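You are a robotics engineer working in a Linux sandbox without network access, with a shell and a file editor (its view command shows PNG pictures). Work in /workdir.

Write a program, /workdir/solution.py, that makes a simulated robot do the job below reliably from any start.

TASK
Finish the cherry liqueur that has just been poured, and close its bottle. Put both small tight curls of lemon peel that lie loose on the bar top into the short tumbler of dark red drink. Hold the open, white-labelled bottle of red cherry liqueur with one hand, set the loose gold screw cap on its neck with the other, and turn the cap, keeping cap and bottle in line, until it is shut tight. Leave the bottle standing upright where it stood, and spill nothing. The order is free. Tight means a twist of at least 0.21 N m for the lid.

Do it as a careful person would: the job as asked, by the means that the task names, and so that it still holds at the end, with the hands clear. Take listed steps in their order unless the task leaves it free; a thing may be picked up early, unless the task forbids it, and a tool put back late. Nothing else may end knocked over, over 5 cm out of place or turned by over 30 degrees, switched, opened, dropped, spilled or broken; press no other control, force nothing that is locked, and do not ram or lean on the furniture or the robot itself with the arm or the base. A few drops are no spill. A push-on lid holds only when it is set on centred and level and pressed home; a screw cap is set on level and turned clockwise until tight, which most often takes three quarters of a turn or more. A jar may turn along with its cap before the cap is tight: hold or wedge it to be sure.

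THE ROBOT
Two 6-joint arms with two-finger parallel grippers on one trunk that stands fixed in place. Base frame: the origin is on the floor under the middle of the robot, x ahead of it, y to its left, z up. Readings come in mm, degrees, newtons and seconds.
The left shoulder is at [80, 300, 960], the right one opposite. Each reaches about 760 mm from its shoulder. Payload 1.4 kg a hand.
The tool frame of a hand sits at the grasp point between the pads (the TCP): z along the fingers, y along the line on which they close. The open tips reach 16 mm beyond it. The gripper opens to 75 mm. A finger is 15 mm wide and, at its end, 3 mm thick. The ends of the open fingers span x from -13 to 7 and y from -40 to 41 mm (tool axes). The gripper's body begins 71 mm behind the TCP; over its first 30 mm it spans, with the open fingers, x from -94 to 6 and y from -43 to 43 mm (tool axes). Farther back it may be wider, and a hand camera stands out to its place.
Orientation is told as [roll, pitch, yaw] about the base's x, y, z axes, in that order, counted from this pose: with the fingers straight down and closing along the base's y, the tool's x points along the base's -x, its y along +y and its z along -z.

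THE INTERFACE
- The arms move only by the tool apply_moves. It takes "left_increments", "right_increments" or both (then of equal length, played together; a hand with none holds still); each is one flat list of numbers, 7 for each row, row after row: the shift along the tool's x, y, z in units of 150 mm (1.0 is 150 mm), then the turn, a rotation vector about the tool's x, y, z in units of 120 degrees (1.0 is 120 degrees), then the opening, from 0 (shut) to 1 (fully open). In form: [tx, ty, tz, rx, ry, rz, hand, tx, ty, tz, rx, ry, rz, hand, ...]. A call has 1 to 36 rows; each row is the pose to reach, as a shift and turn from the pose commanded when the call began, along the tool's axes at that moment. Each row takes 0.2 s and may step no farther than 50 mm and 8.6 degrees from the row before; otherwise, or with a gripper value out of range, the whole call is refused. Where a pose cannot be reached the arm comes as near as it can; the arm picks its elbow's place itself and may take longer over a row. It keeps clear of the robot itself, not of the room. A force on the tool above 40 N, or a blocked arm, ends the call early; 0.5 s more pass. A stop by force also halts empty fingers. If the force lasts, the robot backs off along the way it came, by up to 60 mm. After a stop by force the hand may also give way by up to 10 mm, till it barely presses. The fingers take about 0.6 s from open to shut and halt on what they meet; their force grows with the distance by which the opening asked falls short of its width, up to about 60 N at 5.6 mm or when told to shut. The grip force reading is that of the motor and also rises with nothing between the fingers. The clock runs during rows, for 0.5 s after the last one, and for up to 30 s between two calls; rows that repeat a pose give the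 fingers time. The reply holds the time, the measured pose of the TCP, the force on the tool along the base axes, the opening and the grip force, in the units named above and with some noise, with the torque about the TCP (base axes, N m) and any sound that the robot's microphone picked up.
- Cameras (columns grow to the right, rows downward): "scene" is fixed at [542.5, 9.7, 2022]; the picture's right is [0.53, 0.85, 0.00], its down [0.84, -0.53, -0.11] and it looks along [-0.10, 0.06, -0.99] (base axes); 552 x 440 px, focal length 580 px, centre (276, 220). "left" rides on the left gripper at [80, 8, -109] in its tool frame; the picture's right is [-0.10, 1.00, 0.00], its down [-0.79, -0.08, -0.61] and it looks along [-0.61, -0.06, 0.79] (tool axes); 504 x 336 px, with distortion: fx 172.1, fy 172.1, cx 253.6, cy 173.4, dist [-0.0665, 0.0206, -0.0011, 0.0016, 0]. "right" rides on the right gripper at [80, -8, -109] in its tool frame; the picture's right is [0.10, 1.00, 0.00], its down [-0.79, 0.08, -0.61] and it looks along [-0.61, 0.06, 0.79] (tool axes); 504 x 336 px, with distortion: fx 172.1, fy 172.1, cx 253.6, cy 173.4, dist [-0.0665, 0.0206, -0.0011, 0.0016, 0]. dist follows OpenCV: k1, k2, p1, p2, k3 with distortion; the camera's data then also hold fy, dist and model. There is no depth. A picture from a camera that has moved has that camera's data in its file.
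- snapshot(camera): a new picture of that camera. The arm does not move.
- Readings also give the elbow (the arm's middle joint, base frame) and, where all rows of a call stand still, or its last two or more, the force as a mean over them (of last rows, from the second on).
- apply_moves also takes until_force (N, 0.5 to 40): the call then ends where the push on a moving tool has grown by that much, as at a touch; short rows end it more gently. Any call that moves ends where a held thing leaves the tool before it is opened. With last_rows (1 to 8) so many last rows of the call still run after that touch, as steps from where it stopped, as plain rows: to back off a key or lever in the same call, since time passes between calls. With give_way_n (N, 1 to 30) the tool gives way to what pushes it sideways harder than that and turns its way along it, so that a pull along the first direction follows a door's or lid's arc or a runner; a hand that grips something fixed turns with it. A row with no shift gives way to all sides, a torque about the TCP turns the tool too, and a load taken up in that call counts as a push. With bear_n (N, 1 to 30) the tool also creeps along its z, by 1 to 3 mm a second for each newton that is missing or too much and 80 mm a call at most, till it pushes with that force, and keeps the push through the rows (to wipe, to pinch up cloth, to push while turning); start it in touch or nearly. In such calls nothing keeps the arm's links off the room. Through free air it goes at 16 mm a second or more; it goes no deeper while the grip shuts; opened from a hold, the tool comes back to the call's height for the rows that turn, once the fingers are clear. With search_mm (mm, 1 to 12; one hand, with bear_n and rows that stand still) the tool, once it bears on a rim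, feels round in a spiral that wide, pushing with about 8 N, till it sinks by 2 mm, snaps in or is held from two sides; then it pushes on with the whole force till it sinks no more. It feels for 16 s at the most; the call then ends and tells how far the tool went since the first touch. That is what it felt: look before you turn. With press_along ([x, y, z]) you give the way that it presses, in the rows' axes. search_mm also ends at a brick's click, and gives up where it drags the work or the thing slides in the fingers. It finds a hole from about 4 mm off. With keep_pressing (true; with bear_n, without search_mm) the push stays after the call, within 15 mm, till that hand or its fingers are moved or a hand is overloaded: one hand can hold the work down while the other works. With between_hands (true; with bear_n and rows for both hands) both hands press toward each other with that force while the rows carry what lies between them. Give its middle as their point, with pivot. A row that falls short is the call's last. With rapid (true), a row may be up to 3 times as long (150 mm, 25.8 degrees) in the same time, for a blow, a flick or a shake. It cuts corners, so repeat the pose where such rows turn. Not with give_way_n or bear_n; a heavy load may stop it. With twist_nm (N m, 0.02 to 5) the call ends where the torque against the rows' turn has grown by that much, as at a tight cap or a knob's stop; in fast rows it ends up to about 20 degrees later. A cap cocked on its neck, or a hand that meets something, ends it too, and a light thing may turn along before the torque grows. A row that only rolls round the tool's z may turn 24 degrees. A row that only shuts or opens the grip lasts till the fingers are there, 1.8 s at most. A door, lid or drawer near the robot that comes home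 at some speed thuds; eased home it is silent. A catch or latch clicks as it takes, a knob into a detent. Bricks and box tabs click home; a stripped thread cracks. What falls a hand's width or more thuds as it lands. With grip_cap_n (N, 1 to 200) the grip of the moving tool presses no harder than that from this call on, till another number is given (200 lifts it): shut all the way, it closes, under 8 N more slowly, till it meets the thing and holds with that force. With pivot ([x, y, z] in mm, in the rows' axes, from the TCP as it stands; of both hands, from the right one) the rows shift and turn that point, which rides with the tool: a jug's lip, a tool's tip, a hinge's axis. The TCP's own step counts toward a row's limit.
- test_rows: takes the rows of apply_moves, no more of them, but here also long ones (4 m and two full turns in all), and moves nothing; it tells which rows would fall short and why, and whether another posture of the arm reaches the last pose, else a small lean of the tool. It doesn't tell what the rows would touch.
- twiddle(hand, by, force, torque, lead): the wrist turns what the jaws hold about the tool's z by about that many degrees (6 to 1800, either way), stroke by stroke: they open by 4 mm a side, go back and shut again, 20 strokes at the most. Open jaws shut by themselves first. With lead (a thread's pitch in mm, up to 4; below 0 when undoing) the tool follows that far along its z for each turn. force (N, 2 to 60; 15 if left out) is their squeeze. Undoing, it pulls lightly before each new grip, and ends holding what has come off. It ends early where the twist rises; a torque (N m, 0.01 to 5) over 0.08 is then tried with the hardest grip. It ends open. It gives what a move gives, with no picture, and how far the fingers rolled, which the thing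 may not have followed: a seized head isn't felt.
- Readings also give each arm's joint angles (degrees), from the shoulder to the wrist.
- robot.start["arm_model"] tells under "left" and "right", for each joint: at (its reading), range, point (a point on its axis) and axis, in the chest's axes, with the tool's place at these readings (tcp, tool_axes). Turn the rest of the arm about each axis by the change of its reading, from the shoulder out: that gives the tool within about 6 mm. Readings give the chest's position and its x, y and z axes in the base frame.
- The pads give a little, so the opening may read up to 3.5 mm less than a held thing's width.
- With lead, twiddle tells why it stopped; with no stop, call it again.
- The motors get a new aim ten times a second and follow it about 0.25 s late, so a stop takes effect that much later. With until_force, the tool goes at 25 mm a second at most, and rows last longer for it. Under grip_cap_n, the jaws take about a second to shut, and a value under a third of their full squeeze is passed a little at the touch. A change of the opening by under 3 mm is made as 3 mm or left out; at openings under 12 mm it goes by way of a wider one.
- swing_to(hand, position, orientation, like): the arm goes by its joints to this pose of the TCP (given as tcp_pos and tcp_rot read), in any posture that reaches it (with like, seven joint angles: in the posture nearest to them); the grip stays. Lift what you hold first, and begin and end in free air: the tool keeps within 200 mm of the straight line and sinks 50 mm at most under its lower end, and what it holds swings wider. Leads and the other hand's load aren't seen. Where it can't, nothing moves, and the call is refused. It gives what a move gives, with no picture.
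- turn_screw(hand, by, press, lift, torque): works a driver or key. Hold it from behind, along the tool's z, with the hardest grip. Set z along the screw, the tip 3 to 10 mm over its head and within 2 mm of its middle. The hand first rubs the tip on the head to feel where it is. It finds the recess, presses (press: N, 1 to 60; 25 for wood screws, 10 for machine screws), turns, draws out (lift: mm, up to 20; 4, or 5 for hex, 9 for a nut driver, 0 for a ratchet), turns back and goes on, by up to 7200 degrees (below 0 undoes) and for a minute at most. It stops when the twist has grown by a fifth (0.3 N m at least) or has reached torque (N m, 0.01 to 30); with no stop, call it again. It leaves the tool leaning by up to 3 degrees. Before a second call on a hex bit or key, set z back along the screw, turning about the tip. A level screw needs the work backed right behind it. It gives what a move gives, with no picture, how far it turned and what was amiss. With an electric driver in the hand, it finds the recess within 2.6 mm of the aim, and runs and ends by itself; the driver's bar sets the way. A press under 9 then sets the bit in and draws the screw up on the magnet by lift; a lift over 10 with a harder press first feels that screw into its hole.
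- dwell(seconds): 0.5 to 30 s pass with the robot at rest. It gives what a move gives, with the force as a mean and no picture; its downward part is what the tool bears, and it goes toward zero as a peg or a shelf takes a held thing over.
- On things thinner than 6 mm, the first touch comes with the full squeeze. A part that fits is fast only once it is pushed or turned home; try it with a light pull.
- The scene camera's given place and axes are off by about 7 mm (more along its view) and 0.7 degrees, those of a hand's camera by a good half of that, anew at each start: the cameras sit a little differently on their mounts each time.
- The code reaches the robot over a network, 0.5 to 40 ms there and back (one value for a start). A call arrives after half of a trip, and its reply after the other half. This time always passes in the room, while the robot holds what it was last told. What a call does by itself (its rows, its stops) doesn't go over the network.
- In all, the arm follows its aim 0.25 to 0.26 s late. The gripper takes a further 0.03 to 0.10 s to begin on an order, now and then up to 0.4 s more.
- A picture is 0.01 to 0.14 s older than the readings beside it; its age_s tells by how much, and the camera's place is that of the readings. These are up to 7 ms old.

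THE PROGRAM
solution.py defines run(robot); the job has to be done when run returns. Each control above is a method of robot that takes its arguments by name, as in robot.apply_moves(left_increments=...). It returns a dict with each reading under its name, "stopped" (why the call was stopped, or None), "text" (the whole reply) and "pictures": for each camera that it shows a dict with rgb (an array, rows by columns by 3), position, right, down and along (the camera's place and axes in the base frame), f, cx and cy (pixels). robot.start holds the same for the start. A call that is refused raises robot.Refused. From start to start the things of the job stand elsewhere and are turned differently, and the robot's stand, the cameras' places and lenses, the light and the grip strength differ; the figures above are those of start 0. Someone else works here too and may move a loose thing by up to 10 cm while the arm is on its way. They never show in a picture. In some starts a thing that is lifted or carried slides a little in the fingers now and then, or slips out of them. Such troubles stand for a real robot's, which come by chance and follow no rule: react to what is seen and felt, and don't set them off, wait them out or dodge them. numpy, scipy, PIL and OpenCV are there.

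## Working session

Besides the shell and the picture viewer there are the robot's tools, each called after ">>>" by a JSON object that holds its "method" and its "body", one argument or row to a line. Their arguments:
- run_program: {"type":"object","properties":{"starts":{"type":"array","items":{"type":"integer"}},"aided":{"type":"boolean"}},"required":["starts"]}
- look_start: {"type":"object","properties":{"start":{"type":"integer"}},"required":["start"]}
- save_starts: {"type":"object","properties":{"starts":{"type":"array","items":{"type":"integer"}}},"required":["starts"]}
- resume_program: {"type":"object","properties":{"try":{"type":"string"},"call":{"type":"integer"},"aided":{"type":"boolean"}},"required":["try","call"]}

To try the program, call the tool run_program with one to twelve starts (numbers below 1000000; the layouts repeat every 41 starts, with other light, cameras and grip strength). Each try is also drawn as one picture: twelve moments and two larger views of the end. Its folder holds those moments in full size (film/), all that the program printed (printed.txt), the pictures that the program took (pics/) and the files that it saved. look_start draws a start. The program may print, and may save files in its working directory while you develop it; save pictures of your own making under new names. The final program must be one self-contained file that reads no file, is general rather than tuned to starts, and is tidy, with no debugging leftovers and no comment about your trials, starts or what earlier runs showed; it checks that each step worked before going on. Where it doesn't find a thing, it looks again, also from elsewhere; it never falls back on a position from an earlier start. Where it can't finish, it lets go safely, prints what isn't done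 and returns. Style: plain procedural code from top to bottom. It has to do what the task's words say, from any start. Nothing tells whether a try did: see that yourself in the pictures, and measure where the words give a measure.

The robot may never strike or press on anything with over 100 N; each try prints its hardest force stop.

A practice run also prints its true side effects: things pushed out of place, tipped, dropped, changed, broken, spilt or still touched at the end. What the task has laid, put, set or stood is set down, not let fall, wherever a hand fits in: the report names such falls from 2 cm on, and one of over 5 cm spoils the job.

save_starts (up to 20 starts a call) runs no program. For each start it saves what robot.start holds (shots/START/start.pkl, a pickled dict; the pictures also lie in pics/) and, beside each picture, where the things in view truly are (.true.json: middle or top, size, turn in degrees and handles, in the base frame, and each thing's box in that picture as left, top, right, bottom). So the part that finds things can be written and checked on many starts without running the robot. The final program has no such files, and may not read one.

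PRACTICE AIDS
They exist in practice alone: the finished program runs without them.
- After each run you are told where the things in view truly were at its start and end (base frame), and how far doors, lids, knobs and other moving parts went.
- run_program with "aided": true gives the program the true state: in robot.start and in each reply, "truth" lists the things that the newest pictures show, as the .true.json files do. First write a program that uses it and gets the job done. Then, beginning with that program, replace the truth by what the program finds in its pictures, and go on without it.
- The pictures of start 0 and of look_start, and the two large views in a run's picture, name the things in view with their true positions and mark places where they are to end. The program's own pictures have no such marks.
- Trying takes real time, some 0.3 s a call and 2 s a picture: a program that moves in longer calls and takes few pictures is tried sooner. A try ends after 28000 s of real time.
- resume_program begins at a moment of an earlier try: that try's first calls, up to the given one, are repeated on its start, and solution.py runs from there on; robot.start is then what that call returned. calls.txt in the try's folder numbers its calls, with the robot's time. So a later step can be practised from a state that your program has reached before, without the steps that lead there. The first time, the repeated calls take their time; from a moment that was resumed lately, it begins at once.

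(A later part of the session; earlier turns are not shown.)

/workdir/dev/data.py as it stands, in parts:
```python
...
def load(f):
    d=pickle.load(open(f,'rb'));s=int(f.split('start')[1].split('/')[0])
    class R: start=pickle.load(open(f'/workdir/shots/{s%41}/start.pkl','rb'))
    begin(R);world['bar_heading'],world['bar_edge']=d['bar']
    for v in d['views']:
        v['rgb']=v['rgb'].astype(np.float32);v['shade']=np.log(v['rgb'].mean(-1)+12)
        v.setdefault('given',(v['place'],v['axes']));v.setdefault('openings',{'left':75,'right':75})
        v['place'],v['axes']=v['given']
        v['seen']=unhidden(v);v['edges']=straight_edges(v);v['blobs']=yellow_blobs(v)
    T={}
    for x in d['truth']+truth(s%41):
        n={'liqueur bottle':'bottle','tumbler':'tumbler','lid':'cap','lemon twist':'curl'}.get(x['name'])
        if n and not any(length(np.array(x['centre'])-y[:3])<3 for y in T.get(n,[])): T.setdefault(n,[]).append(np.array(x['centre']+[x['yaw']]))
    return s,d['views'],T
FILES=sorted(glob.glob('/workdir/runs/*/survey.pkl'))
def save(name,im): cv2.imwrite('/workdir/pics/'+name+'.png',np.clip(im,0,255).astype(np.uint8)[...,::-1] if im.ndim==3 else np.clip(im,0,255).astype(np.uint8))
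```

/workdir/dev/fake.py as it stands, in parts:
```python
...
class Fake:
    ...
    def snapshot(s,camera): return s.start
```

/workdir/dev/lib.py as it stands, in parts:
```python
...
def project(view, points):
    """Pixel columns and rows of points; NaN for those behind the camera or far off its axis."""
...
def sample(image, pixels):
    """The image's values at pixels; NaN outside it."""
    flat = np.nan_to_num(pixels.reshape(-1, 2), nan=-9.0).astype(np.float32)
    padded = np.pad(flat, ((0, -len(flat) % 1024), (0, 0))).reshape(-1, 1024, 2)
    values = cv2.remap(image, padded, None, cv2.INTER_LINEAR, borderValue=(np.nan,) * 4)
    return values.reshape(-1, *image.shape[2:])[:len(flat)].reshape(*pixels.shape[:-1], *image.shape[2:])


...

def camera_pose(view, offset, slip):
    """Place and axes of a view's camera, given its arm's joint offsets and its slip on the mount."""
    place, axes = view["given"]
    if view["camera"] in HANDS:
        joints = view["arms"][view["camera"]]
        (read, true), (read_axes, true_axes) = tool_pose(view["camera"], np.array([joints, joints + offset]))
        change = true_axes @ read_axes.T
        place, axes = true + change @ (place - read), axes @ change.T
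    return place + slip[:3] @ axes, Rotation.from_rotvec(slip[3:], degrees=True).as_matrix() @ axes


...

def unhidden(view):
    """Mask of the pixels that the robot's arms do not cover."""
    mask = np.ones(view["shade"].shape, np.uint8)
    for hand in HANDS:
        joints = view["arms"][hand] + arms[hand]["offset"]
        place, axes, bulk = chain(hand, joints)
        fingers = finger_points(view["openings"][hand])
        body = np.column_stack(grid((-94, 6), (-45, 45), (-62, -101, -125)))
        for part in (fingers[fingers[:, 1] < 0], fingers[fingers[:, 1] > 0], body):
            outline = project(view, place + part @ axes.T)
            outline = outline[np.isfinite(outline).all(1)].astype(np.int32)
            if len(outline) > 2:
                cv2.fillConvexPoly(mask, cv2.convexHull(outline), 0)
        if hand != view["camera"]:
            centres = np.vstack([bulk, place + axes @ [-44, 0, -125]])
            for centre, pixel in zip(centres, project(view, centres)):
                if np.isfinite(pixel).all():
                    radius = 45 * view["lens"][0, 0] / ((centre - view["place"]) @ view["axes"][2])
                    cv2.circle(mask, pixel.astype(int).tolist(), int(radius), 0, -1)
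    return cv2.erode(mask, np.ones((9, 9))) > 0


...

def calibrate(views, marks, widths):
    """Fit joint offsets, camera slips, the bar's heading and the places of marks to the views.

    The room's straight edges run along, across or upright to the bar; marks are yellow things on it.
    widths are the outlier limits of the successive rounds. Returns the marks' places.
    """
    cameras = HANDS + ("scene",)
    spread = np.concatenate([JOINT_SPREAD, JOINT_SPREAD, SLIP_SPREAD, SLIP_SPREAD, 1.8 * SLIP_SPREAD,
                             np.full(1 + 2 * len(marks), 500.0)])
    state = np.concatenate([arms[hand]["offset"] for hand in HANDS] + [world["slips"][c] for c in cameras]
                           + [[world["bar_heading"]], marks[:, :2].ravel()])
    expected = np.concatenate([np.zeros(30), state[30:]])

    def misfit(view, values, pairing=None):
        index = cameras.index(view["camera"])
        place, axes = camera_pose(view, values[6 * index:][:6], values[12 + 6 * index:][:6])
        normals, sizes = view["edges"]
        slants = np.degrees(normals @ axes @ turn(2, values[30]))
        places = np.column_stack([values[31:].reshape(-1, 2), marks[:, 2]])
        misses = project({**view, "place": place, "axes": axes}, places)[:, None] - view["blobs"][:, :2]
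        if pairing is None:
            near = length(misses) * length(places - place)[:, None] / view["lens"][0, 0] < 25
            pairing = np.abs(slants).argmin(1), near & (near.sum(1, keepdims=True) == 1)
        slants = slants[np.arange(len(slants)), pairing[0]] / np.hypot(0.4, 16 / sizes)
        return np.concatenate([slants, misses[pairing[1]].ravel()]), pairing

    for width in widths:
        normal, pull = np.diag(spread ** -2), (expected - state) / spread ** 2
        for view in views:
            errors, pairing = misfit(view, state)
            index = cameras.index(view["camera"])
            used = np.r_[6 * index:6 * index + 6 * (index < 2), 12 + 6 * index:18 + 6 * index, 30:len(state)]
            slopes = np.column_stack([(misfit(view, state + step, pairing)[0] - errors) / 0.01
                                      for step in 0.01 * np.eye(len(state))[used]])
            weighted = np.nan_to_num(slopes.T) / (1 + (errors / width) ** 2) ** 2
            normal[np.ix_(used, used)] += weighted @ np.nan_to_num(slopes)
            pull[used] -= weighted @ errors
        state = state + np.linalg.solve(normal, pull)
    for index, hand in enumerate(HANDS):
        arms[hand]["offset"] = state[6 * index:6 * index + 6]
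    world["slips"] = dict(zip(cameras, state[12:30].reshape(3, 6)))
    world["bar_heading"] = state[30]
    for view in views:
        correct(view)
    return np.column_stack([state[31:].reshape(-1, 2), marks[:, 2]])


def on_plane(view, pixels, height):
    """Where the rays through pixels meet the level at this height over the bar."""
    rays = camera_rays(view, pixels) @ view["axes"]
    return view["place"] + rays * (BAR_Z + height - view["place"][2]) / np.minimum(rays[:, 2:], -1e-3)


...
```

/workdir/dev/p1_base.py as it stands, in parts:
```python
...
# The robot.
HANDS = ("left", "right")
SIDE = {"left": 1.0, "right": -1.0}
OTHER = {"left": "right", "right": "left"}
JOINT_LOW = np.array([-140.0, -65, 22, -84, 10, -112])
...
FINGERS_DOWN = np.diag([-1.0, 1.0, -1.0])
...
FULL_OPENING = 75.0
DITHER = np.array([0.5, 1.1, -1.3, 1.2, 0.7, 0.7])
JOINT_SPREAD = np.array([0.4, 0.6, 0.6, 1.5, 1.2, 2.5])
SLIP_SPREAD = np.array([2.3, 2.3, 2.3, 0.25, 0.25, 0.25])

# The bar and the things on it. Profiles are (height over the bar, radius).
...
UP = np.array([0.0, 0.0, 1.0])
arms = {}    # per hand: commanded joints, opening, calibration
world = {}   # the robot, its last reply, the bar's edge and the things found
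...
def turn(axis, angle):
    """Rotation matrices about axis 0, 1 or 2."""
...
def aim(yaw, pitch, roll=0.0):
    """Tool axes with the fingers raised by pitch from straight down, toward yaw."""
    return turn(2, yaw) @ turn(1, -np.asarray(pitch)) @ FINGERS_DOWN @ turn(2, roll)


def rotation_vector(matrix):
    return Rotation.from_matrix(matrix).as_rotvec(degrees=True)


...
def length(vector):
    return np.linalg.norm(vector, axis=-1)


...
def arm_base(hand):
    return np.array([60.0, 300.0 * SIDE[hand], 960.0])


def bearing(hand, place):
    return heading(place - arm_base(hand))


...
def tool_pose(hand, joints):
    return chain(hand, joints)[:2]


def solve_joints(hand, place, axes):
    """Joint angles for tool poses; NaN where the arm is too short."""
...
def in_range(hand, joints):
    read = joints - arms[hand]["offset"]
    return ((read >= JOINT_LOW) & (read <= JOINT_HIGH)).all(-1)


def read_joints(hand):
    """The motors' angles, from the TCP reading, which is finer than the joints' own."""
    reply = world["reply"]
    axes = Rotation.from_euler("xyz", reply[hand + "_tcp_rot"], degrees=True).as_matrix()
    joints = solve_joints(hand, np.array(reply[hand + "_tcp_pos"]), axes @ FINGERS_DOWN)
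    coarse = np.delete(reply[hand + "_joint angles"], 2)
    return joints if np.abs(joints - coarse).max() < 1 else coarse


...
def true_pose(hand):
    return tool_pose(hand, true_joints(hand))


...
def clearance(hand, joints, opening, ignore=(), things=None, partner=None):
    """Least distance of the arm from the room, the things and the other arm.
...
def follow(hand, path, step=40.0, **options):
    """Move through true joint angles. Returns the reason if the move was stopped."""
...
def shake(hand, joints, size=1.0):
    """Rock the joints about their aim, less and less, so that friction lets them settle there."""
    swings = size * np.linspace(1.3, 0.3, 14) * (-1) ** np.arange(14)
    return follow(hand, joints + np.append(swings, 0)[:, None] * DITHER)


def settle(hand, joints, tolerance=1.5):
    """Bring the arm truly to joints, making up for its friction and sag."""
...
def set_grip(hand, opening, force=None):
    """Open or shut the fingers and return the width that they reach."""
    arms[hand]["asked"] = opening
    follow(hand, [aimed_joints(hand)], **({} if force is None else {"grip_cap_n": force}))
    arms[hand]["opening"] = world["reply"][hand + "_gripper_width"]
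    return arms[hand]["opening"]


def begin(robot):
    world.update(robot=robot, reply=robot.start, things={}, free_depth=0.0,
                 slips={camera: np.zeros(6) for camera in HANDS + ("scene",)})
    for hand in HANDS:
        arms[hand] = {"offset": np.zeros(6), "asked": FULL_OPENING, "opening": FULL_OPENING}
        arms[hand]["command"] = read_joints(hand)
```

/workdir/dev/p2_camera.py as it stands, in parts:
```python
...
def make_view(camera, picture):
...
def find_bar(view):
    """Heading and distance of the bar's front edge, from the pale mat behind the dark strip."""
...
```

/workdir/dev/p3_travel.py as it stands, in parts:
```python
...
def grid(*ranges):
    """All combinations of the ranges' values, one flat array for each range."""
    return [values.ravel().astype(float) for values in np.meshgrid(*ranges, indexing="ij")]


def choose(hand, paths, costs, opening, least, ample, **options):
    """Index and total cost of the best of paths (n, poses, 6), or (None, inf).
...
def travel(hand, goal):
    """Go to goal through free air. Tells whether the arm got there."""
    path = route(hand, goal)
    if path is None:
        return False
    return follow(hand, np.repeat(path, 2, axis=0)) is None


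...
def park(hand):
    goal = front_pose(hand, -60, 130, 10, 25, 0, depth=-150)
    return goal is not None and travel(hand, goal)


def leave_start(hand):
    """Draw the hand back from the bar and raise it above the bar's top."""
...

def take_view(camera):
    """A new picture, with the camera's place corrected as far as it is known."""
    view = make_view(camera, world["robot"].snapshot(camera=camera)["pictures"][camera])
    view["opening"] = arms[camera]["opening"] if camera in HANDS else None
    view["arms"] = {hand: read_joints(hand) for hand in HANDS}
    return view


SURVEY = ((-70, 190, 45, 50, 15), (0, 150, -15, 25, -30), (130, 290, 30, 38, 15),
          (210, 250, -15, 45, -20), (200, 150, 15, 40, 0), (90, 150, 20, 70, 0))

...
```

View /workdir/pics/a.png

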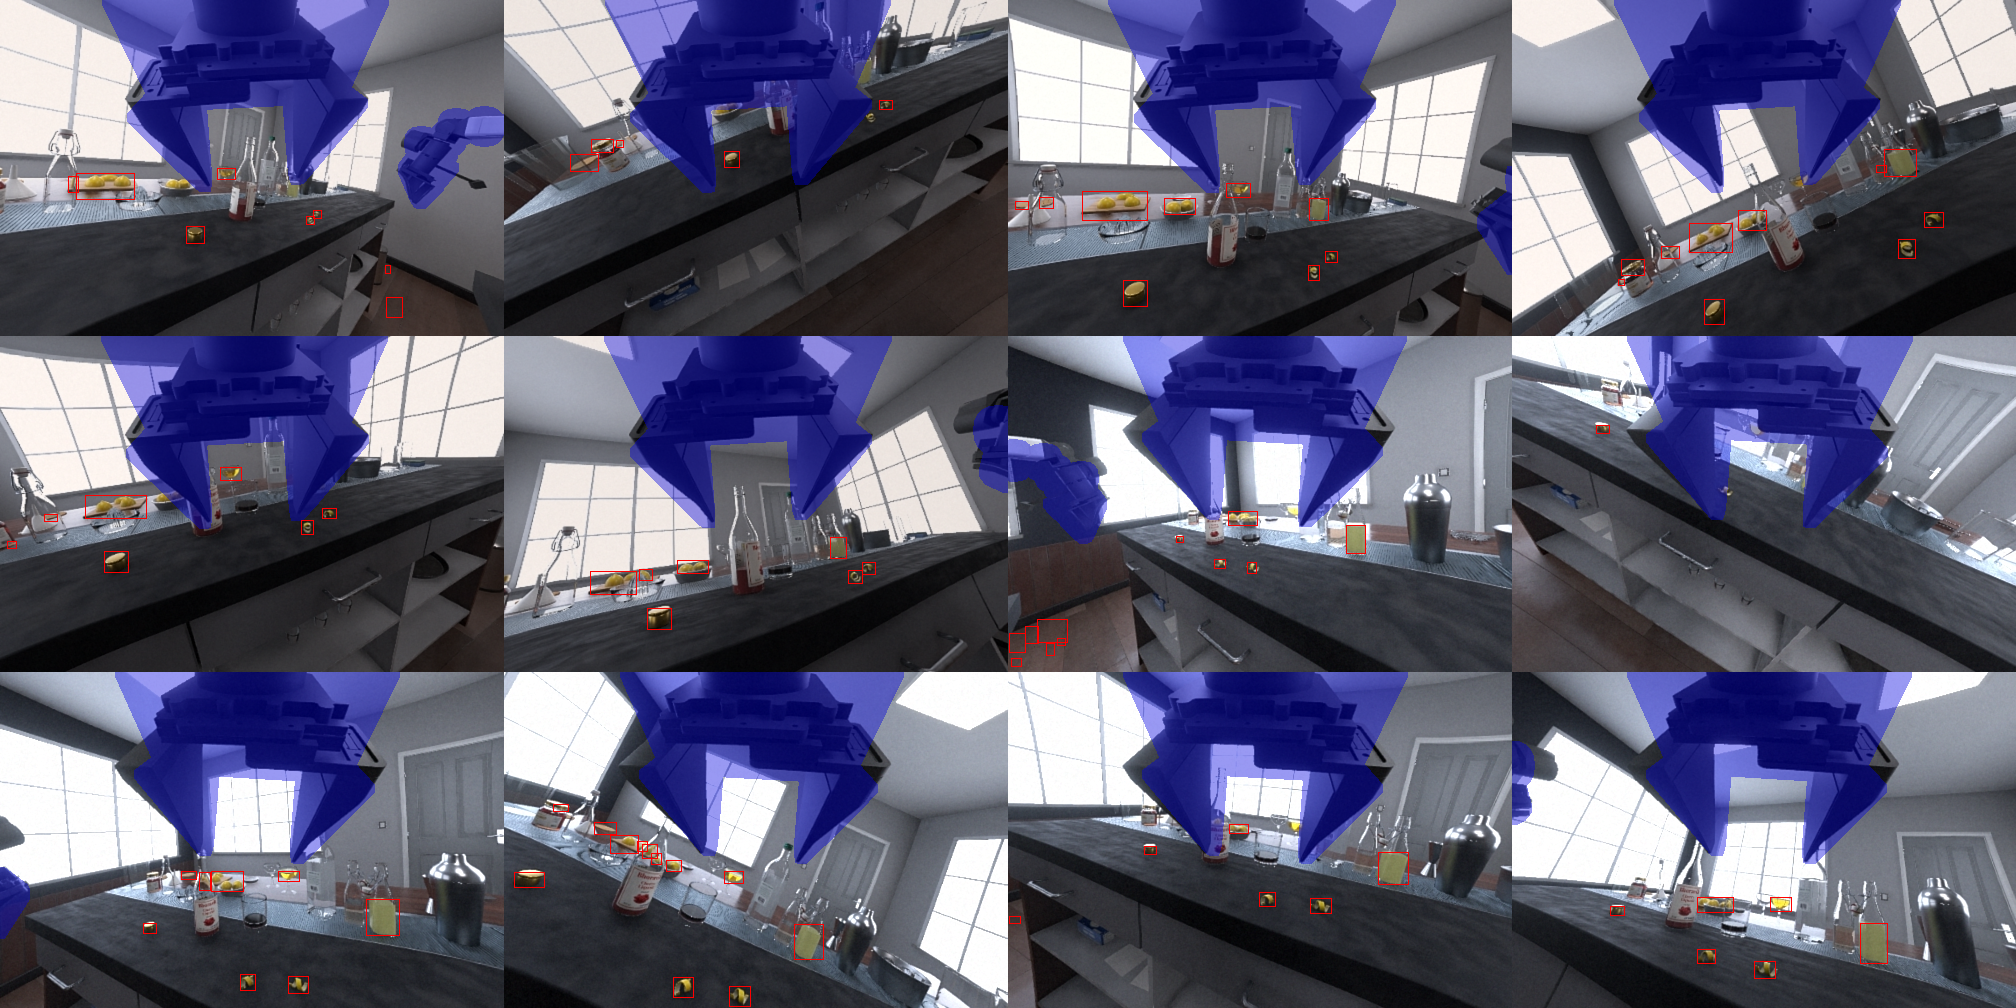

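```bash
cd /workdir/dev; python3 - <<'EOF'
s=open('p3_travel.py').read()
i=s.index('def take_view');j=s.index('SURVEY = ')
s=s[:i]+'''def take_view(camera):
    """A new picture, with the camera's place corrected as far as it is known."""
    view = make_view(camera, world["robot"].snapshot(camera=camera)["pictures"][camera])
    view["arms"] = {hand: read_joints(hand) for hand in HANDS}
    view["openings"] = {hand: arms[hand]["opening"] for hand in HANDS}
    view["given"] = view["place"], view["axes"]
    return view


'''+s[j:]
open('p3_travel.py','w').write(s)
EOF
cat > e9.py <<'EOF'


def run(robot):
    import pickle
    begin(robot)
    world['bar_heading'],world['bar_edge']=find_bar(make_view('scene',robot.start['pictures']['scene']))
    for h in HANDS: leave_start(h);park(h)
    T=robot.snapshot(camera='scene')['truth'];world['free_depth']=300
    for x in T:
        n={'liqueur bottle':'bottle','tumbler':'tumbler'}.get(x['name'])
        if n: world['things'][n]=np.array(x['centre'])
    rng=np.random.default_rng(int(abs(robot.start['pictures']['scene']['position'][0])*10));D=[]
    for h in HANDS:
        name='lid' if h=='left' else 'lemon twist'
        c=min([np.array(x['centre']) for x in T if x['name']==name],key=lambda c:length(c-arm_base(h)))
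        yaw,pitch=grid(np.arange(-40,41,10),np.arange(10,45,5));A=aim(bearing(h,c)+yaw,pitch)
        P=solve_joints(h,c+np.array([60,30,0])[:,None]*UP,A[:,None])
        b,_=choose(h,P,abs(yaw)*0.1+abs(pitch-25)*0.3,60,3,15,ignore=('bar',))
        set_grip(h,60);travel(h,P[b,0]);follow(h,P[b],step=12);settle(h,P[b,-1]);w=set_grip(h,0,20 if h=='left' else 10);follow(h,P[b,::-1],step=15);print(h,w)
        for k in range(28):
            while True:
                t=np.array([world['bar_edge']+rng.uniform(-120,230),SIDE[h]*rng.uniform(-100,400),rng.uniform(960,1220)])
                q=solve_joints(h,t,aim(bearing(h,t)+rng.uniform(-55,55),rng.uniform(5,100),rng.uniform(-25,25)))
                if in_range(h,q) and clearance(h,q,30)>35 and travel(h,q): break
            if k%2: shake(h,q)
            r=robot.snapshot(camera=h);v=make_view(h,r['pictures'][h]);v['rgb']=v['rgb'].astype(np.uint8);del v['shade']
            v['arms']={a:read_joints(a) for a in HANDS};v['openings']={a:arms[a]['opening'] for a in HANDS};v['aim']=q;v['k']=k
            x=[x for x in r['truth'] if x['name']==name]
            if x: v['held']=min(x,key=lambda x:length(np.array(x['centre'])-t))
            D.append(v)
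        park(h)
    pickle.dump(dict(views=D,truth=T,bar=(world['bar_heading'],world['bar_edge'])),open('held.pkl','wb'))
EOF
cat p1_base.py p2_camera.py p3_travel.py p4_calib.py e9.py > ../solution.py
```

```text
(no output)
```

>>> {"method": "run_program", "body": {
  "starts": [4,5,7],
  "aided": true
}}

```text
start 4: the program ran to its end; ended at 314 s after 163 calls; force stops 0; side effects: twist is still touched; liqueur bottle/cap is still touched; picture: runs/016_start4/film.png
truly, at the start (base frame, mm): lemon twist middle [593.0, -254.0, 928.0], turned -56.0 degrees; tumbler middle [428.0, -237.0, 966.0], turned 171.0 degrees; lemon twist middle [525.0, -149.0, 928.0], turned -46.0 degrees; liqueur bottle middle [427.0, -37.0, 1046.0], turned 87.0 degrees; lid middle [500.0, 150.0, 931.0], turned 90.0 degrees; left bar drawer middle [553.0, 390.0, 771.0], slid to 0.0 (shut 0.0, open 320.0); middle bar drawer middle [553.0, -300.0, 771.0], slid to 0.0 (shut 0.0, open 320.0)
truly, at the end (base frame, mm): lemon twist middle [593.0, -254.0, 928.0], turned -56.0 degrees; tumbler middle [428.0, -237.0, 966.0], turned 171.0 degrees; lemon twist middle [236.0, -351.0, 1035.0], turned -33.0 degrees; liqueur bottle middle [427.0, -37.0, 1046.0], turned 87.0 degrees; lid middle [220.0, 373.0, 1048.0], turned 98.0 degrees; middle bar drawer middle [553.0, -300.0, 771.0], slid to 0.0 (shut 0.0, open 320.0); left bar drawer middle [553.0, 390.0, 771.0], slid to 0.0 (shut 0.0, open 320.0)
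truly, parts that move: left bar drawer slides from 0 (shut) to 320 (open) mm: 0 at the start, 0 to 0 on the way, 0 at the end; middle bar drawer slides from 0 (shut) to 320 (open) mm: 0 at the start, 0 to 0 on the way, 0 at the end; empty swing-top bottle stopper turns from 0 (shut) to 180 (open) degrees: 0 at the start, 0 to 0 on the way, 0 at the end; empty swing-top bottle bail turns from 0 (shut) to 170 (open) degrees: -0 at the start, -0 to -0 on the way, -0 at the end; empty swing-top bottle lever turns from 0 (shut) to 135 (open) degrees: -0 at the start, -0 to -0 on the way, -0 at the end; lemon juice bottle lever turns from 0 (shut) to 135 (open) degrees: 24.3 at the start, 24.3 to 24.3 on the way, 24.3 at the end; lemon juice bottle stopper turns from 0 (shut) to 180 (open) degrees: -157.3 at the start, -157.3 to -157.3 on the way, -157.3 at the end; lemon juice bottle bail turns from 0 (shut) to 170 (open) degrees: 168.1 at the start, 168.1 to 168.1 on the way, 168.1 at the end
left 31.1
right 22.7

start 5: the program ran to its end; ended at 317 s after 165 calls; force stops 0; side effects: twist is still touched; liqueur bottle/cap is still touched; picture: runs/016_start5/film.png
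truly, at the start (base frame, mm): lemon twist middle [493.0, -255.0, 928.0], turned -5.0 degrees; tumbler middle [493.0, -92.0, 966.0], turned -132.0 degrees; lemon twist middle [546.0, 1.0, 928.0], turned -39.0 degrees; liqueur bottle middle [668.0, 7.0, 1046.0], turned 86.0 degrees; lid middle [500.0, 250.0, 931.0], turned 90.0 degrees; middle bar drawer middle [553.0, -200.0, 771.0], slid to 0.0 (shut 0.0, open 320.0); left bar drawer middle [553.0, 490.0, 771.0], slid to 0.0 (shut 0.0, open 320.0); lemon juice bottle middle [720.0, -406.0, 1014.0], turned 100.0 degrees; lemon juice bottle stopper middle [721.0, -370.0, 1029.0], turned to -157.3 degrees (shut 0.0, open 180.0)
truly, at the end (base frame, mm): lemon twist middle [232.0, -359.0, 1042.0], turned 8.0 degrees; tumbler middle [493.0, -92.0, 966.0], turned -132.0 degrees; lemon twist middle [546.0, 1.0, 928.0], turned -39.0 degrees; liqueur bottle middle [668.0, 7.0, 1046.0], turned 86.0 degrees; lid middle [235.0, 366.0, 1047.0], turned 88.0 degrees; left bar drawer middle [553.0, 490.0, 771.0], slid to 0.0 (shut 0.0, open 320.0)
truly, parts that move: middle bar drawer slides from 0 (shut) to 320 (open) mm: 0 at the start, 0 to 0 on the way, 0 at the end; left bar drawer slides from 0 (shut) to 320 (open) mm: 0 at the start, 0 to 0 on the way, 0 at the end; lemon juice bottle stopper turns from 0 (shut) to 180 (open) degrees: -157.3 at the start, -157.3 to -157.3 on the way, -157.3 at the end; empty swing-top bottle stopper turns from 0 (shut) to 180 (open) degrees: 0 at the start, 0 to 0 on the way, 0 at the end; honey syrup bottle lever turns from 0 (shut) to 135 (open) degrees: 25 at the start, 25 to 25 on the way, 25 at the end; lemon juice bottle bail turns from 0 (shut) to 170 (open) degrees: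 168.1 at the start, 168.1 to 168.1 on the way, 168.1 at the end; lemon juice bottle lever turns from 0 (shut) to 135 (open) degrees: 24.3 at the start, 24.3 to 24.3 on the way, 24.3 at the end; honey syrup bottle bail turns from 0 (shut) to 170 (open) degrees: 160.2 at the start, 160.2 to 160.2 on the way, 160.2 at the end
left 30.7
right 15.0

start 7: the program ran to its end; ended at 316 s after 165 calls; force stops 0; side effects: twist is still touched; liqueur bottle/cap is still touched; picture: runs/016_start7/film.png
truly, at the start (base frame, mm): lemon twist middle [548.0, -127.0, 928.0], turned 32.0 degrees; tumbler middle [700.0, -89.0, 966.0], turned 99.0 degrees; lemon twist middle [516.0, -28.0, 928.0], turned 48.0 degrees; liqueur bottle middle [577.0, 19.0, 1046.0], turned 158.0 degrees; lid middle [600.0, 250.0, 931.0], turned 90.0 degrees; middle bar drawer middle [653.0, -200.0, 771.0], slid to 0.0 (shut 0.0, open 320.0); left bar drawer middle [653.0, 490.0, 771.0], slid to 0.0 (shut 0.0, open 320.0)
truly, at the end (base frame, mm): lemon twist middle [317.0, -357.0, 1030.0], turned 5.0 degrees; tumbler middle [700.0, -89.0, 966.0], turned 99.0 degrees; lemon twist middle [516.0, -28.0, 928.0], turned 48.0 degrees; liqueur bottle middle [577.0, 19.0, 1046.0], turned 158.0 degrees; lid middle [316.0, 358.0, 1046.0], turned 94.0 degrees
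truly, parts that move: middle bar drawer slides from 0 (shut) to 320 (open) mm: 0 at the start, 0 to 0 on the way, 0 at the end; left bar drawer slides from 0 (shut) to 320 (open) mm: 0 at the start, 0 to 0 on the way, 0 at the end; lemon juice bottle stopper turns from 0 (shut) to 180 (open) degrees: -157.3 at the start, -157.3 to -157.3 on the way, -157.3 at the end; honey syrup bottle lever turns from 0 (shut) to 135 (open) degrees: 25 at the start, 25 to 25 on the way, 25 at the end; lemon juice bottle lever turns from 0 (shut) to 135 (open) degrees: 24.3 at the start, 24.3 to 24.3 on the way, 24.3 at the end; lemon juice bottle bail turns from 0 (shut) to 170 (open) degrees: 168.1 at the start, 168.1 to 168.1 on the way, 168.1 at the end; honey syrup bottle bail turns from 0 (shut) to 170 (open) degrees: 160.2 at the start, 160.2 to 160.2 on the way, 160.2 at the end; honey syrup bottle stopper turns from 0 (shut) to 180 (open) degrees: -63.8 at the start, -63.8 to -63.8 on the way, -63.8 at the end
left 31.3
right 15.0
```

```bash
cd /workdir/dev; ls ../runs/016_start*/held.pkl; cat p1_base.py p2_camera.py p3_travel.py p4_calib.py > lib.py
cat > t10.py <<'EOF'
from data import *
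from lib import *
def jac(h,q,c):
    P=[];W=[];p0,R0=tool_pose(h,q)
    for j in range(6):
        p,R=tool_pose(h,q+0.01*np.eye(6)[j]);P.append((p+R@c-p0-R0@c)*100);W.append(rotation_vector(R@R0.T)*100)
    return np.array(P).T,np.array(W).T
for f in sorted(glob.glob('../runs/016*/held.pkl')):
    s,V,T=load(f)
    for h in HANDS:
        W=[v for v in V if v['camera']==h and 'held' in v]
        E=[];
        for v in W:
            p,R=tool_pose(h,v['arms'][h]);E.append((np.array(v['held']['centre'])-p,R,v['arms'][h]))
        print('start',s,h,len(W))
        c=np.mean([R.T@e for e,R,q in E],0)
        for nm in ('tool','joint','joint+base','joint+grav','joint+base+grav'):
            A=[];b=[]
            for e,R,q in E:
                J=jac(h,q,c)[0];g=J[2]/10
                A.append({'tool':R,'joint':np.c_[R,J[:,:5]],'joint+base':np.c_[R,J[:,:5],np.eye(3)],'joint+grav':np.c_[R,J[:,:5],J[:,1]*g[1],J[:,2]*g[2],J[:,3]*g[3]],'joint+base+grav':np.c_[R,J[:,:5],np.eye(3),J[:,1]*g[1],J[:,2]*g[2],J[:,3]*g[3]]}[nm]);b.append(e)
            A=np.vstack(A);b=np.concatenate(b);x=np.linalg.solve(A.T@A+1e-3*np.eye(A.shape[1]),A.T@b);r=A@x-b
            print('   %-16s rms %.2f'%(nm,np.sqrt((r**2).mean())),x)
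        calibrate(W,np.zeros((0,3)),(8,6,4,3,2,2));print('   lines',arms[h]['offset'],world['slips'][h][3:],world['bar_heading'])
EOF
python3 t10.py
```

```text
../runs/016_start4/held.pkl
../runs/016_start5/held.pkl
../runs/016_start7/held.pkl
start 4 left 28
   tool             rms 6.76 [-4.4 -0.8 -3. ]
   joint            rms 5.16 [ 2.   5.5  0.9  1.5 -2.   1.9 -2.9  1. ]
   joint+base       rms 0.73 [  2.9   2.4   5.7   0.5   0.1  -0.5  -3.7   1.5 -18.4  -1.7  -0.9]
   joint+grav       rms 4.27 [ 1.5  5.6  0.5  1.5 -5.6  8.2 -5.4  0.8 -4.2  8.1 -6.3]
   joint+base+grav  rms 0.68 [  3.6   2.4   6.3   0.5  -0.4  -0.4  -4.2   1.5 -18.4  -1.6  -0.8  -0.5  -0.1  -0.6]
   lines [-0.  -0.5 -0.5 -3.   1.5 -2.8] [0.2 0.2 0.1] 0.5022605646079671
start 4 right 28
   tool             rms 2.40 [ 8.9 -1.2 10.8]
   joint            rms 1.73 [ 4.2 -2.   9.7 -0.5  0.4  0.1  0.9 -1.2]
   joint+base       rms 0.62 [ 4.3 -1.3  6.8 -0.2 -0.2  0.1  1.8 -0.9  7.  -0.3 -3.4]
   joint+grav       rms 1.56 [ 4.9 -1.9 10.7 -0.5  0.5 -1.2  1.1 -1.   0.3 -1.9  0. ]
   joint+base+grav  rms 0.59 [ 4.5 -1.2  6.9 -0.2 -0.6  1.1  1.3 -1.   7.4 -0.2 -1.8 -0.4  0.9 -1.3]
   lines [ 0.   0.2  0.2  1.4 -0.8 -1.5] [0.2 0.2 0.2] 0.17658786203621804
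start 5 left 28
   tool             rms 3.67 [-2.3 -3.3 -1.2]
   joint            rms 2.85 [-0.5  0.5  1.8  1.  -0.8  0.8 -0.8  1. ]
   joint+base       rms 0.66 [  2.   -1.    4.7   0.5   0.3  -0.2  -2.1   1.6 -11.2  -0.8   1. ]
   joint+grav       rms 2.29 [-0.   0.1  1.5  1.1 -2.7  4.6 -2.   1.5 -2.   4.8 -2.6]
   joint+base+grav  rms 0.63 [  2.3  -0.8   5.    0.5  -0.3  -0.1  -2.3   1.6 -11.   -0.8   0.2  -0.5   0.1  -0.3]
   lines [ 0.  -0.3 -0.3 -1.6  1.6  0.4] [0.  0.1 0.1] 0.3112640906333605
start 5 right 28
   tool             rms 1.20 [10.7  0.   6.6]
   joint            rms 0.92 [ 8.4  0.4  6.7 -0.1  0.2 -0.2  0.8 -0.1]
   joint+base       rms 0.81 [ 7.8  0.7  6.5 -0.   0.2 -0.5  1.1 -0.2  0.5 -1.2 -2.5]
   joint+grav       rms 0.81 [ 9.   0.7  7.3 -0.1 -0.3  0.2  0.2 -0.1 -0.4  0.6 -2.3]
   joint+base+grav  rms 0.73 [ 8.4  0.8  7.2 -0.  -0.3 -1.   0.8 -0.2  0.2 -1.1 -3.  -0.4 -0.8 -0.1]
   lines [ 0.   0.1  0.1  0.6 -0.2  0.5] [-0.2  0.3  0.2] -0.036409782358706656
start 7 left 28
   tool             rms 1.60 [ 6.7 -0.5  3.3]
   joint            rms 1.32 [ 3.4 -1.   3.3 -0.2 -0.   0.3  0.5 -0.2]
   joint+base       rms 1.21 [ 3.1 -1.3  2.6  0.  -0.3  0.6  0.6 -0.3  2.5  1.2 -0.3]
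   joint+grav       rms 1.22 [ 4.  -0.8  3.6 -0.2 -0.  -0.5  0.2 -0.3  0.1 -1.3 -0.3]
   joint+base+grav  rms 1.15 [ 3.8 -1.   3.1  0.  -0.6 -0.2  0.3 -0.3  2.1  1.3 -1.1 -0.2 -1.1  0.4]
   lines [0.  0.1 0.1 0.7 0.2 2.4] [ 0.3 -0.   0. ] 0.00013218079747992105
start 7 right 28
   tool             rms 6.36 [18.4 -5.6 18.4]
   joint            rms 5.10 [ 4.9  0.4 15.4  0.1  1.6 -1.   3.3  1.9]
   joint+base       rms 2.32 [ 6.1  2.   8.4  0.4 -0.2  0.4  4.3  1.5 18.5  0.9 -3. ]
   joint+grav       rms 4.11 [ 7.1  1.2 17.7 -0.1  3.  -6.7  3.8  1.5  1.9 -7.6  1.3]
   joint+base+grav  rms 2.26 [ 7.   2.3  9.6  0.4 -0.8 -0.1  3.8  1.7 17.6  0.7 -4.4 -0.4 -0.7 -1.1]
   lines [0.  0.6 0.6 3.7 0.5 0.1] [ 0.1 -0.1 -0.1] -0.1851908611410519
```

```bash
cd /workdir/dev; cat > t11.py <<'EOF'
from data import *
from t10 import jac
EOF
sed -i 's/^for f in sorted(glob.glob(.\.\.\/runs\/016\*\/held.pkl.)):/for f in sorted(glob.glob("..\/runs\/016*\/held.pkl")) if __name__=="__main__" else []:/' t10.py
cat >> t11.py <<'EOF'
for f in sorted(glob.glob('../runs/016*/held.pkl')):
    s,V,T=load(f)
    for h in HANDS:
        q0=arms[h]['command']
        W=[v for v in V if v['camera']==h and 'held' in v]
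        E=[]
        for v in W:
            p,R=tool_pose(h,v['arms'][h]);E.append((np.array(v['held']['centre'])-p,R,v['arms'][h]))
        c=np.mean([R.T@e for e,R,q in E],0)*0+[3,0,5]
        A=np.vstack([np.c_[R,jac(h,q,c)[0][:,:5],np.eye(3)] for e,R,q in E]);b=np.concatenate([e for e,R,q in E])
        x=np.linalg.solve(A.T@A+1e-3*np.eye(A.shape[1]),A.T@b)
        calibrate(W,np.zeros((0,3)),(8,6,4,3,2,2));d=np.r_[x[3:8],arms[h]['offset'][5]]
        print(s,h,d,'base',x[8:],'error at start posture',tool_pose(h,q0+d)[0]-tool_pose(h,q0)[0]+x[8:],'q0',q0)
        print('     res',length((A@x-b).reshape(-1,3)))
EOF
python3 t11.py; python3 -c "
import pickle
for s in (4,5,7,25):
    d=pickle.load(open(f'/workdir/shots/{s}/start.pkl','rb'));m=d['arm_model']['left'];print(m if s==4 else [m['tcp'],m['joints'][0] if 'joints' in m else ''],d['left_tcp_pos'],d['chest position'])"
```

```text
4 left [ 0.5  0.1 -0.5 -3.6  1.4 -2.8] base [-18.5  -1.8  -0.8] error at start posture [-0.6  2.1 -1.7] q0 [  0.3   7.8 118.1  54.9  90.4  -0.3]
     res [1.7 0.7 0.6 1.5 3.4 0.8 2.1 1.  0.8 0.4 0.9 1.1 1.3 2.1 0.9 0.6 1.9 0.3 1.3 1.2 1.7 1.2 1.1 0.7 0.9 0.2 0.3 0.9]
4 right [-0.1 -0.2  0.   1.9 -1.  -1.5] base [ 7.  -0.3 -3.4] error at start posture [-0.   2.7 -1.5] q0 [-15.6   7.3 119.1  53.3  90.4 -16.1]
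     res [2.1 1.5 1.1 1.5 1.3 0.4 0.9 1.2 1.  0.9 0.8 0.7 0.5 1.1 2.1 1.1 0.5 0.9 0.8 1.1 0.6 0.5 0.6 0.6 1.3 0.6 1.1 0.5]
5 left [ 0.5  0.3 -0.2 -2.   1.6  0.4] base [-11.2  -0.8   0.9] error at start posture [-1.8  1.4 -0.9] q0 [ -0.2   7.9 118.1  54.7  89.6  -0.3]
     res [1.6 1.  0.5 0.4 2.2 1.  0.6 0.7 0.8 1.5 1.4 1.5 0.9 1.3 0.7 1.3 0.5 1.  0.9 1.6 0.6 0.4 1.  0.8 2.1 1.  1.3 0.7]
5 right [-0.   0.1 -0.5  1.1 -0.3  0.5] base [ 0.5 -1.2 -2.5] error at start posture [-1.  -0.2 -0.4] q0 [ -0.2   8.  118.3  53.6  89.7  -0.3]
     res [1.4 1.1 1.1 1.2 1.1 0.9 1.7 0.6 0.9 1.  2.3 0.7 1.5 0.9 1.3 1.1 1.3 1.2 2.2 0.9 1.9 0.6 1.4 1.1 3.3 0.7 1.6 1.3]
7 left [ 0.  -0.3  0.6  0.6 -0.3  2.4] base [ 2.5  1.2 -0.3] error at start posture [-2.5 -1.5 -0.2] q0 [-0.3 26.8 93.3 59.9 89.6 -0.3]
     res [1.8 2.1 2.8 1.6 1.3 1.7 3.3 1.2 0.4 2.2 2.7 1.1 1.2 2.5 1.  1.9 1.1 1.4 1.5 2.  1.4 1.4 2.  1.6 2.3 3.4 3.  4.2]
7 right [ 0.4 -0.4  0.6  4.5  1.8  0.1] base [18.5  1.  -2.8] error at start posture [-3.1 -1.9  1.3] q0 [-0.2 26.7 93.2 59.6 90.3 -0.2]
     res [17.   2.9  2.3  1.8  1.6  2.   0.9  3.1  1.1  2.1  3.3  1.2  3.   1.   3.2  1.7  3.2  2.9  2.1  3.3  1.9  1.6  2.7  1.   2.1  3.7  1.5  3.7]
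{'at': [0.29, 7.81, 0.0, 118.05, 54.96, 90.38, -0.3], 'range': [[-148.0, 173.0], [-88.0, 118.0], [0.0, 0.0], [2.0, 175.0], [-88.0, 88.0], [2.0, 178.0], [-118.0, 118.0]], 'point': [[60.0, 300.0, -40.9], [80.0, 299.9, 0.0], [80.0, 299.9, 0.0], [115.9, 299.7, 261.6], [349.6, 298.5, 166.7], [388.0, 298.4, 92.1], [348.0, 298.8, 57.4]], 'axis': [[0.0, 0.0, -1.0], [0.005, 1.0, 0.0], [0.0, 0.0, 0.0], [0.005, 1.0, 0.0], [0.005, 1.0, 0.0], [0.9999, -0.005, -0.0142], [0.0141, -0.0066, 0.9999]], 'slides': [False, False, False, False, False, False, False], 'tcp': [302.2, 300.1, -73.0], 'tool_axes': [[-0.9998, 0.0103, 0.0142], [0.0104, 0.9999, 0.0065], [-0.0141, 0.0066, -0.9999]]} [302.3, 300.1, 886.8] [-0.0, -0.1, 960.0]
[[302.8, 299.7, -73.7], ''] [302.8, 299.7, 886.2] [0.2, 0.0, 960.0]
[[397.3, 300.8, -75.2], ''] [397.4, 300.7, 884.7] [0.0, -0.1, 959.9]
[[299.4, 243.9, -75.2], ''] [299.4, 244.0, 884.8] [-0.1, 0.1, 959.8]
```

```bash
cd /workdir/dev; python3 - <<'EOF'
s=open('p1_base.py').read()
s=s.replace("JOINT_SPREAD = np.array([0.4, 0.6, 0.6, 1.5, 1.2, 2.5])\nSLIP_SPREAD = np.array([2.3, 2.3, 2.3, 0.25, 0.25, 0.25])\n",
"""# Likely size of a camera's errors: its arm's six joint offsets, the TCP's error in the
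# first posture, and the camera's shift and turn on its mount.
ERROR_SPREAD = np.array([0.35, 0.3, 0.45, 2.3, 1.5, 2.3, 1.8, 1.8, 1.8, 2.3, 2.3, 2.3, 0.25, 0.25, 0.25])
""")
s=s.replace('HANDS = ("left", "right")\n','HANDS = ("left", "right")\nCAMERAS = HANDS + ("scene",)\n')
s=s.replace("    return np.array([60.0, 300.0 * SIDE[hand], 960.0])\n","    return np.array([60.0, 300.0 * SIDE[hand], 960.0]) + arms[hand][\"shift\"]\n")
s=s.replace("""    joints = solve_joints(hand, np.array(reply[hand + "_tcp_pos"]), axes @ FINGERS_DOWN)""","""    joints = solve_joints(hand, reply[hand + "_tcp_pos"] + arms[hand]["shift"], axes @ FINGERS_DOWN)""")
i=s.index('def begin')
s=s[:i]+'''def begin(robot):
    world.update(robot=robot, reply=robot.start, things={}, free_depth=0.0,
                 errors={camera: np.zeros(len(ERROR_SPREAD)) for camera in CAMERAS})
    for hand in HANDS:
        arms[hand] = {"offset": np.zeros(6), "shift": np.zeros(3),
                      "asked": FULL_OPENING, "opening": FULL_OPENING}
        arms[hand]["command"] = arms[hand]["first_joints"] = read_joints(hand)
        arms[hand]["first_place"] = true_pose(hand)[0]
'''
open('p1_base.py','w').write(s)
s=open('p4_calib.py').read()
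i=s.index('def camera_pose');j=s.index('def unhidden')
s=s[:i]+'''def camera_pose(view, errors):
    """Place and axes of a view's camera, given that camera's errors."""
    place, axes = view["mount"]
    if view["camera"] in HANDS:
        arm = arms[view["camera"]]
        joints = np.array([view["arms"][view["camera"]], arm["first_joints"]]) + errors[:6]
        (tool, first), (frame, _) = tool_pose(view["camera"], joints)
        place, axes = arm["first_place"] + errors[6:9] + tool - first + frame @ place, axes @ frame.T
    return place + errors[9:12] @ axes, Rotation.from_rotvec(errors[12:], degrees=True).as_matrix() @ axes


'''+s[j:]
i=s.index('def calibrate');j=s.index('def on_plane')
s=s[:i]+'''def calibrate(views, marks, widths):
    """Fit the cameras' errors, the bar's heading and the places of marks to the views.

    The room's straight edges run along, across or upright to the bar; marks are yellow things on it.
    widths are the outlier limits of the successive rounds. Returns the marks' places.
    """
    count = len(ERROR_SPREAD)
    state = np.concatenate([world["errors"][camera] for camera in CAMERAS]
                           + [[world["bar_heading"]], marks[:, :2].ravel()])
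    shared = np.arange(3 * count, len(state))
    spread = np.concatenate([ERROR_SPREAD, ERROR_SPREAD, 1.8 * ERROR_SPREAD, np.full(len(shared), 500.0)])
    expected = np.concatenate([np.zeros(3 * count), state[shared]])

    def misfit(view, values, pairing=None):
        place, axes = camera_pose(view, values[:count])
        normals, sizes = view["edges"]
        slants = np.degrees(normals @ axes @ turn(2, values[count]))
        places = np.column_stack([values[count + 1:].reshape(-1, 2), marks[:, 2]])
        misses = project({**view, "place": place, "axes": axes}, places)[:, None] - view["blobs"][:, :2]
        if pairing is None:
            near = length(misses) * length(places - place)[:, None] / view["lens"][0, 0] < 25
            pairing = np.abs(slants).argmin(1), near & (near.sum(1, keepdims=True) == 1)
        slants = slants[np.arange(len(slants)), pairing[0]] / np.hypot(0.4, 16 / sizes)
        return np.concatenate([slants, misses[pairing[1]].ravel()]), pairing

    for width in widths:
        normal, pull = np.diag(spread ** -2), (expected - state) / spread ** 2
        for view in views:
            used = np.concatenate([count * CAMERAS.index(view["camera"]) + np.arange(count), shared])
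            misses, pairing = misfit(view, state[used])
            slopes = np.nan_to_num([(misfit(view, state[used] + step, pairing)[0] - misses) / 0.01
                                    for step in 0.01 * np.eye(len(used))])
            weighted = slopes / (1 + (misses / width) ** 2) ** 2
            normal[np.ix_(used, used)] += weighted @ slopes.T
            pull[used] -= weighted @ misses
        state = state + np.linalg.solve(normal, pull)

    world["errors"] = dict(zip(CAMERAS, state[:3 * count].reshape(3, count)))
    world["bar_heading"] = state[3 * count]
    for hand, arm in arms.items():
        arm["offset"] = world["errors"][hand][:6]
        arm["shift"] = arm["shift"] + (arm["first_place"] + world["errors"][hand][6:9]
                                       - tool_pose(hand, arm["first_joints"] + arm["offset"])[0])
    for view in views:
        view["place"], view["axes"] = camera_pose(view, world["errors"][view["camera"]])
    return np.column_stack([state[shared[1:]].reshape(-1, 2), marks[:, 2]])


'''+s[j:]
open('p4_calib.py','w').write(s)
s=open('data.py').read()
s=s.replace("""        v['place'],v['axes']=v['given']
""","""        v['place'],v['axes']=v['mount']=v['given']
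        if v['camera'] in HANDS:
            p,R=tool_pose(v['camera'],v['arms'][v['camera']]);v['mount']=((v['place']-p)@R,v['axes']@R)
""")
open('data.py','w').write(s)
EOF
cat p1_base.py p2_camera.py p3_travel.py p4_calib.py > lib.py
cat > t9.py <<'EOF'
from data import *
rows=[];E=[]
for f in FILES:
    s,V,T=load(f);t=time.time()
    calibrate(V,np.zeros((0,3)),(8,6,4,3,2))
    M=np.array(T['cap']+T['curl'])[:,:3]
    m=calibrate(V,M+[3,3,0],(6,4,3,2,2));E.append((m-M)[:,:2])
    print(s,world['errors']['left'][:12],world['errors']['right'][:12],'%.2f'%world['bar_heading'],(m-M)[:,:2].ravel())
    row=[]
    for v in V[:13] if len(V)==13 else V+V[-1:]:
        c=M[0];d=c-v['place'];d/=length(d);u=np.cross(d,UP);u/=length(u);w=np.cross(d,u)
        a,b=grid(np.linspace(-30,30,72),np.linspace(-30,30,72))
        im=np.nan_to_num(sample(v['rgb'],project(v,c+a[:,None]*w+b[:,None]*u))).reshape(72,72,3)
        c=M[1];d=c-v['place'];d/=length(d);u=np.cross(d,UP);u/=length(u);w=np.cross(d,u)
        im2=np.nan_to_num(sample(v['rgb'],project(v,c+a[:,None]*w+b[:,None]*u))).reshape(72,72,3)
        row.append((im,im2))
    rows.append(np.hstack([r[0] for r in row]+[r[1] for r in row]))
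save('a',np.vstack(rows));print(np.sqrt(np.mean(np.square(E),(0,1))),np.mean(E,0))
EOF
python3 t9.py
```

```text
0 [-0.5  0.1  0.2  1.3 -3.2 -3.1  0.2 -0.8 -1.  -1.  -0.1  0.1] [-0.4  0.3  0.  -0.6 -0.7  1.5 -0.2  0.7  0.2  0.7  0.2  2. ] -0.13 [ 7.   2.9  8.1 -0.5  6.9  0.9]
19 [-0.1 -0.1 -0.1 -4.4 -0.9  5.3 -0.3 -0.2 -0.8 -0.1 -0.2 -1.2] [-0.2  0.1  0.1 -0.7 -1.3 -0.6  0.2 -0.5 -0.7 -1.3 -0.  -2.8] 0.10 [ 3.6  0.8  4.5 -0.5  4.3  2.3]
25 [-0.1 -0.2 -0.4  1.   0.2 -1.2 -0.  -0.2 -0.7  0.  -3.1  2.4] [-0.1  0.3  0.3  0.8 -0.3  1.1 -0.6  0.5 -1.8  0.6 -0.1 -2.1] 45.15 [1.4 7.2 3.7 1.9 1.8 0.9]
1 [-0.1  0.3  0.   2.3 -1.2 -2.6 -0.7  0.3 -1.4  0.8 -0.7 -2. ] [-0.1  0.3 -0.1 -0.7  1.2 -2.8  0.7 -0.1  0.7 -1.5  0.4  1.9] -0.37 [ 4.5 -1.4 -0.   1.1  1.   0.6]
10 [ 0.2  0.1 -0.   1.   1.1  0.9 -0.8 -0.7 -0.7 -1.3  0.2 -2. ] [-0.4  0.2  0.3  2.9 -1.1 -2.4  0.5  0.6  1.8 -0.2  4.1  0.5] 0.04 [ 1.8 -1.7  4.1  0.7  2.3 -0.2]
11 [-0.1 -0.  -0.   2.7  0.7 -0.1 -0.8  0.3 -1.2 -0.6 -3.   0.9] [-0.2  0.1 -0.  -0.9 -1.6  0.9  0.7 -0.  -0.9 -0.8 -0.8  0.5] 0.36 [-1.8  2.1  1.   4.  -2.   1.3]
12 [ 0.1  0.1  0.1 -2.7  0.9 -0.4  0.8  0.7 -1.1  1.9 -1.6  0.1] [-0.1  0.1  0.1  2.8 -0.5 -2.   0.2 -0.6 -1.1 -0.8 -1.2 -0.1] -0.00 [ 4.8 -1.2  3.9 -1.9  4.1 -3.1]
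2 [-0.2  0.1  0.1  0.1  0.4  2.2 -0.1 -0.3 -2.5 -0.1 -2.8 -0.1] [-0.5  0.3  0.1 -3.8 -1.   4.  -0.2  0.8 -1.8  0.9 -2.  -1. ] 0.19 [ 2.6  1.6  3.5 -0.7  2.3 -0. ]
3 [-0.   0.2 -0.2 -2.3 -0.9 -1.1 -1.  -0.6 -1.6 -1.1 -0.6 -2.3] [-0.1  0.3  0.1  0.6  0.8  1.2 -0.1  0.7  1.2  0.4  2.5  1.2] -0.26 [ 1.7  0.8 -1.5  1.7  0.3  1.7]
4 [ 0.1 -0.1 -0.3 -3.7  1.5 -2.7 -0.7 -1.1  0.4 -1.5 -0.2  1.4] [ 0.1  0.3  0.2  1.3 -0.9 -1.7  0.5  1.4  0.3  1.8  1.2  1. ] 0.53 [ 0.6 -0.2  7.3 -3.3  3.1 -3.3]
5 [ 0.3  0.1 -0.2 -2.1  1.5  0.2 -0.7  0.5 -1.4  1.2 -0.6 -4.1] [-0.1  0.   0.2  0.6 -0.1  0.4  1.   0.  -1.  -0.4 -1.   1.1] 0.04 [ 6.  -0.6  8.9  0.9  9.6  0.1]
6 [-0.8  0.2 -0.1 -2.  -4.5  2.2  0.2 -0.4 -1.  -0.3  1.3 -2.5] [-0.5  0.3  0.2 -0.4 -0.  -3.7 -0.2  1.1 -0.1  0.8  1.6 -2.1] -0.28 [10.6 -0.7  8.4  2.   9.2  1.8]
7 [ 0.  -0.   0.3  0.5  0.1  2.4 -0.6  0.2 -1.6 -0.7 -2.3 -1.3] [-0.1  0.1  0.3  4.4  0.3 -0.   0.1 -0.1  0.8 -0.3  0.9  2.1] -0.12 [3.2 2.8 3.7 3.  2.6 3.6]
8 [-0.  -0.1 -0.1 -1.7  2.4  2.5  0.5 -0.1  1.5 -0.1  2.5  2.5] [ 0.   0.1  0.  -0.4 -0.4  2.3 -0.6  0.6 -1.   0.6  0.3 -1.9] 0.39 [-0.2 -0.   2.2 -0.3  4.4 -0.4]
9 [-0.   0.2  0.1 -1.2  2.   2.  -0.5 -0.2  1.4 -1.5  1.6  3. ] [-0.6  0.   0.1  1.  -3.3 -3.9  0.5  0.2  0.2  0.5  0.2  1.3] 0.41 [3.6 4.8 4.7 3.3 3.4 1.6]
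[4.7 2.2] [[3.3 1.1]
 [4.2 0.8]
 [3.5 0.5]]
```

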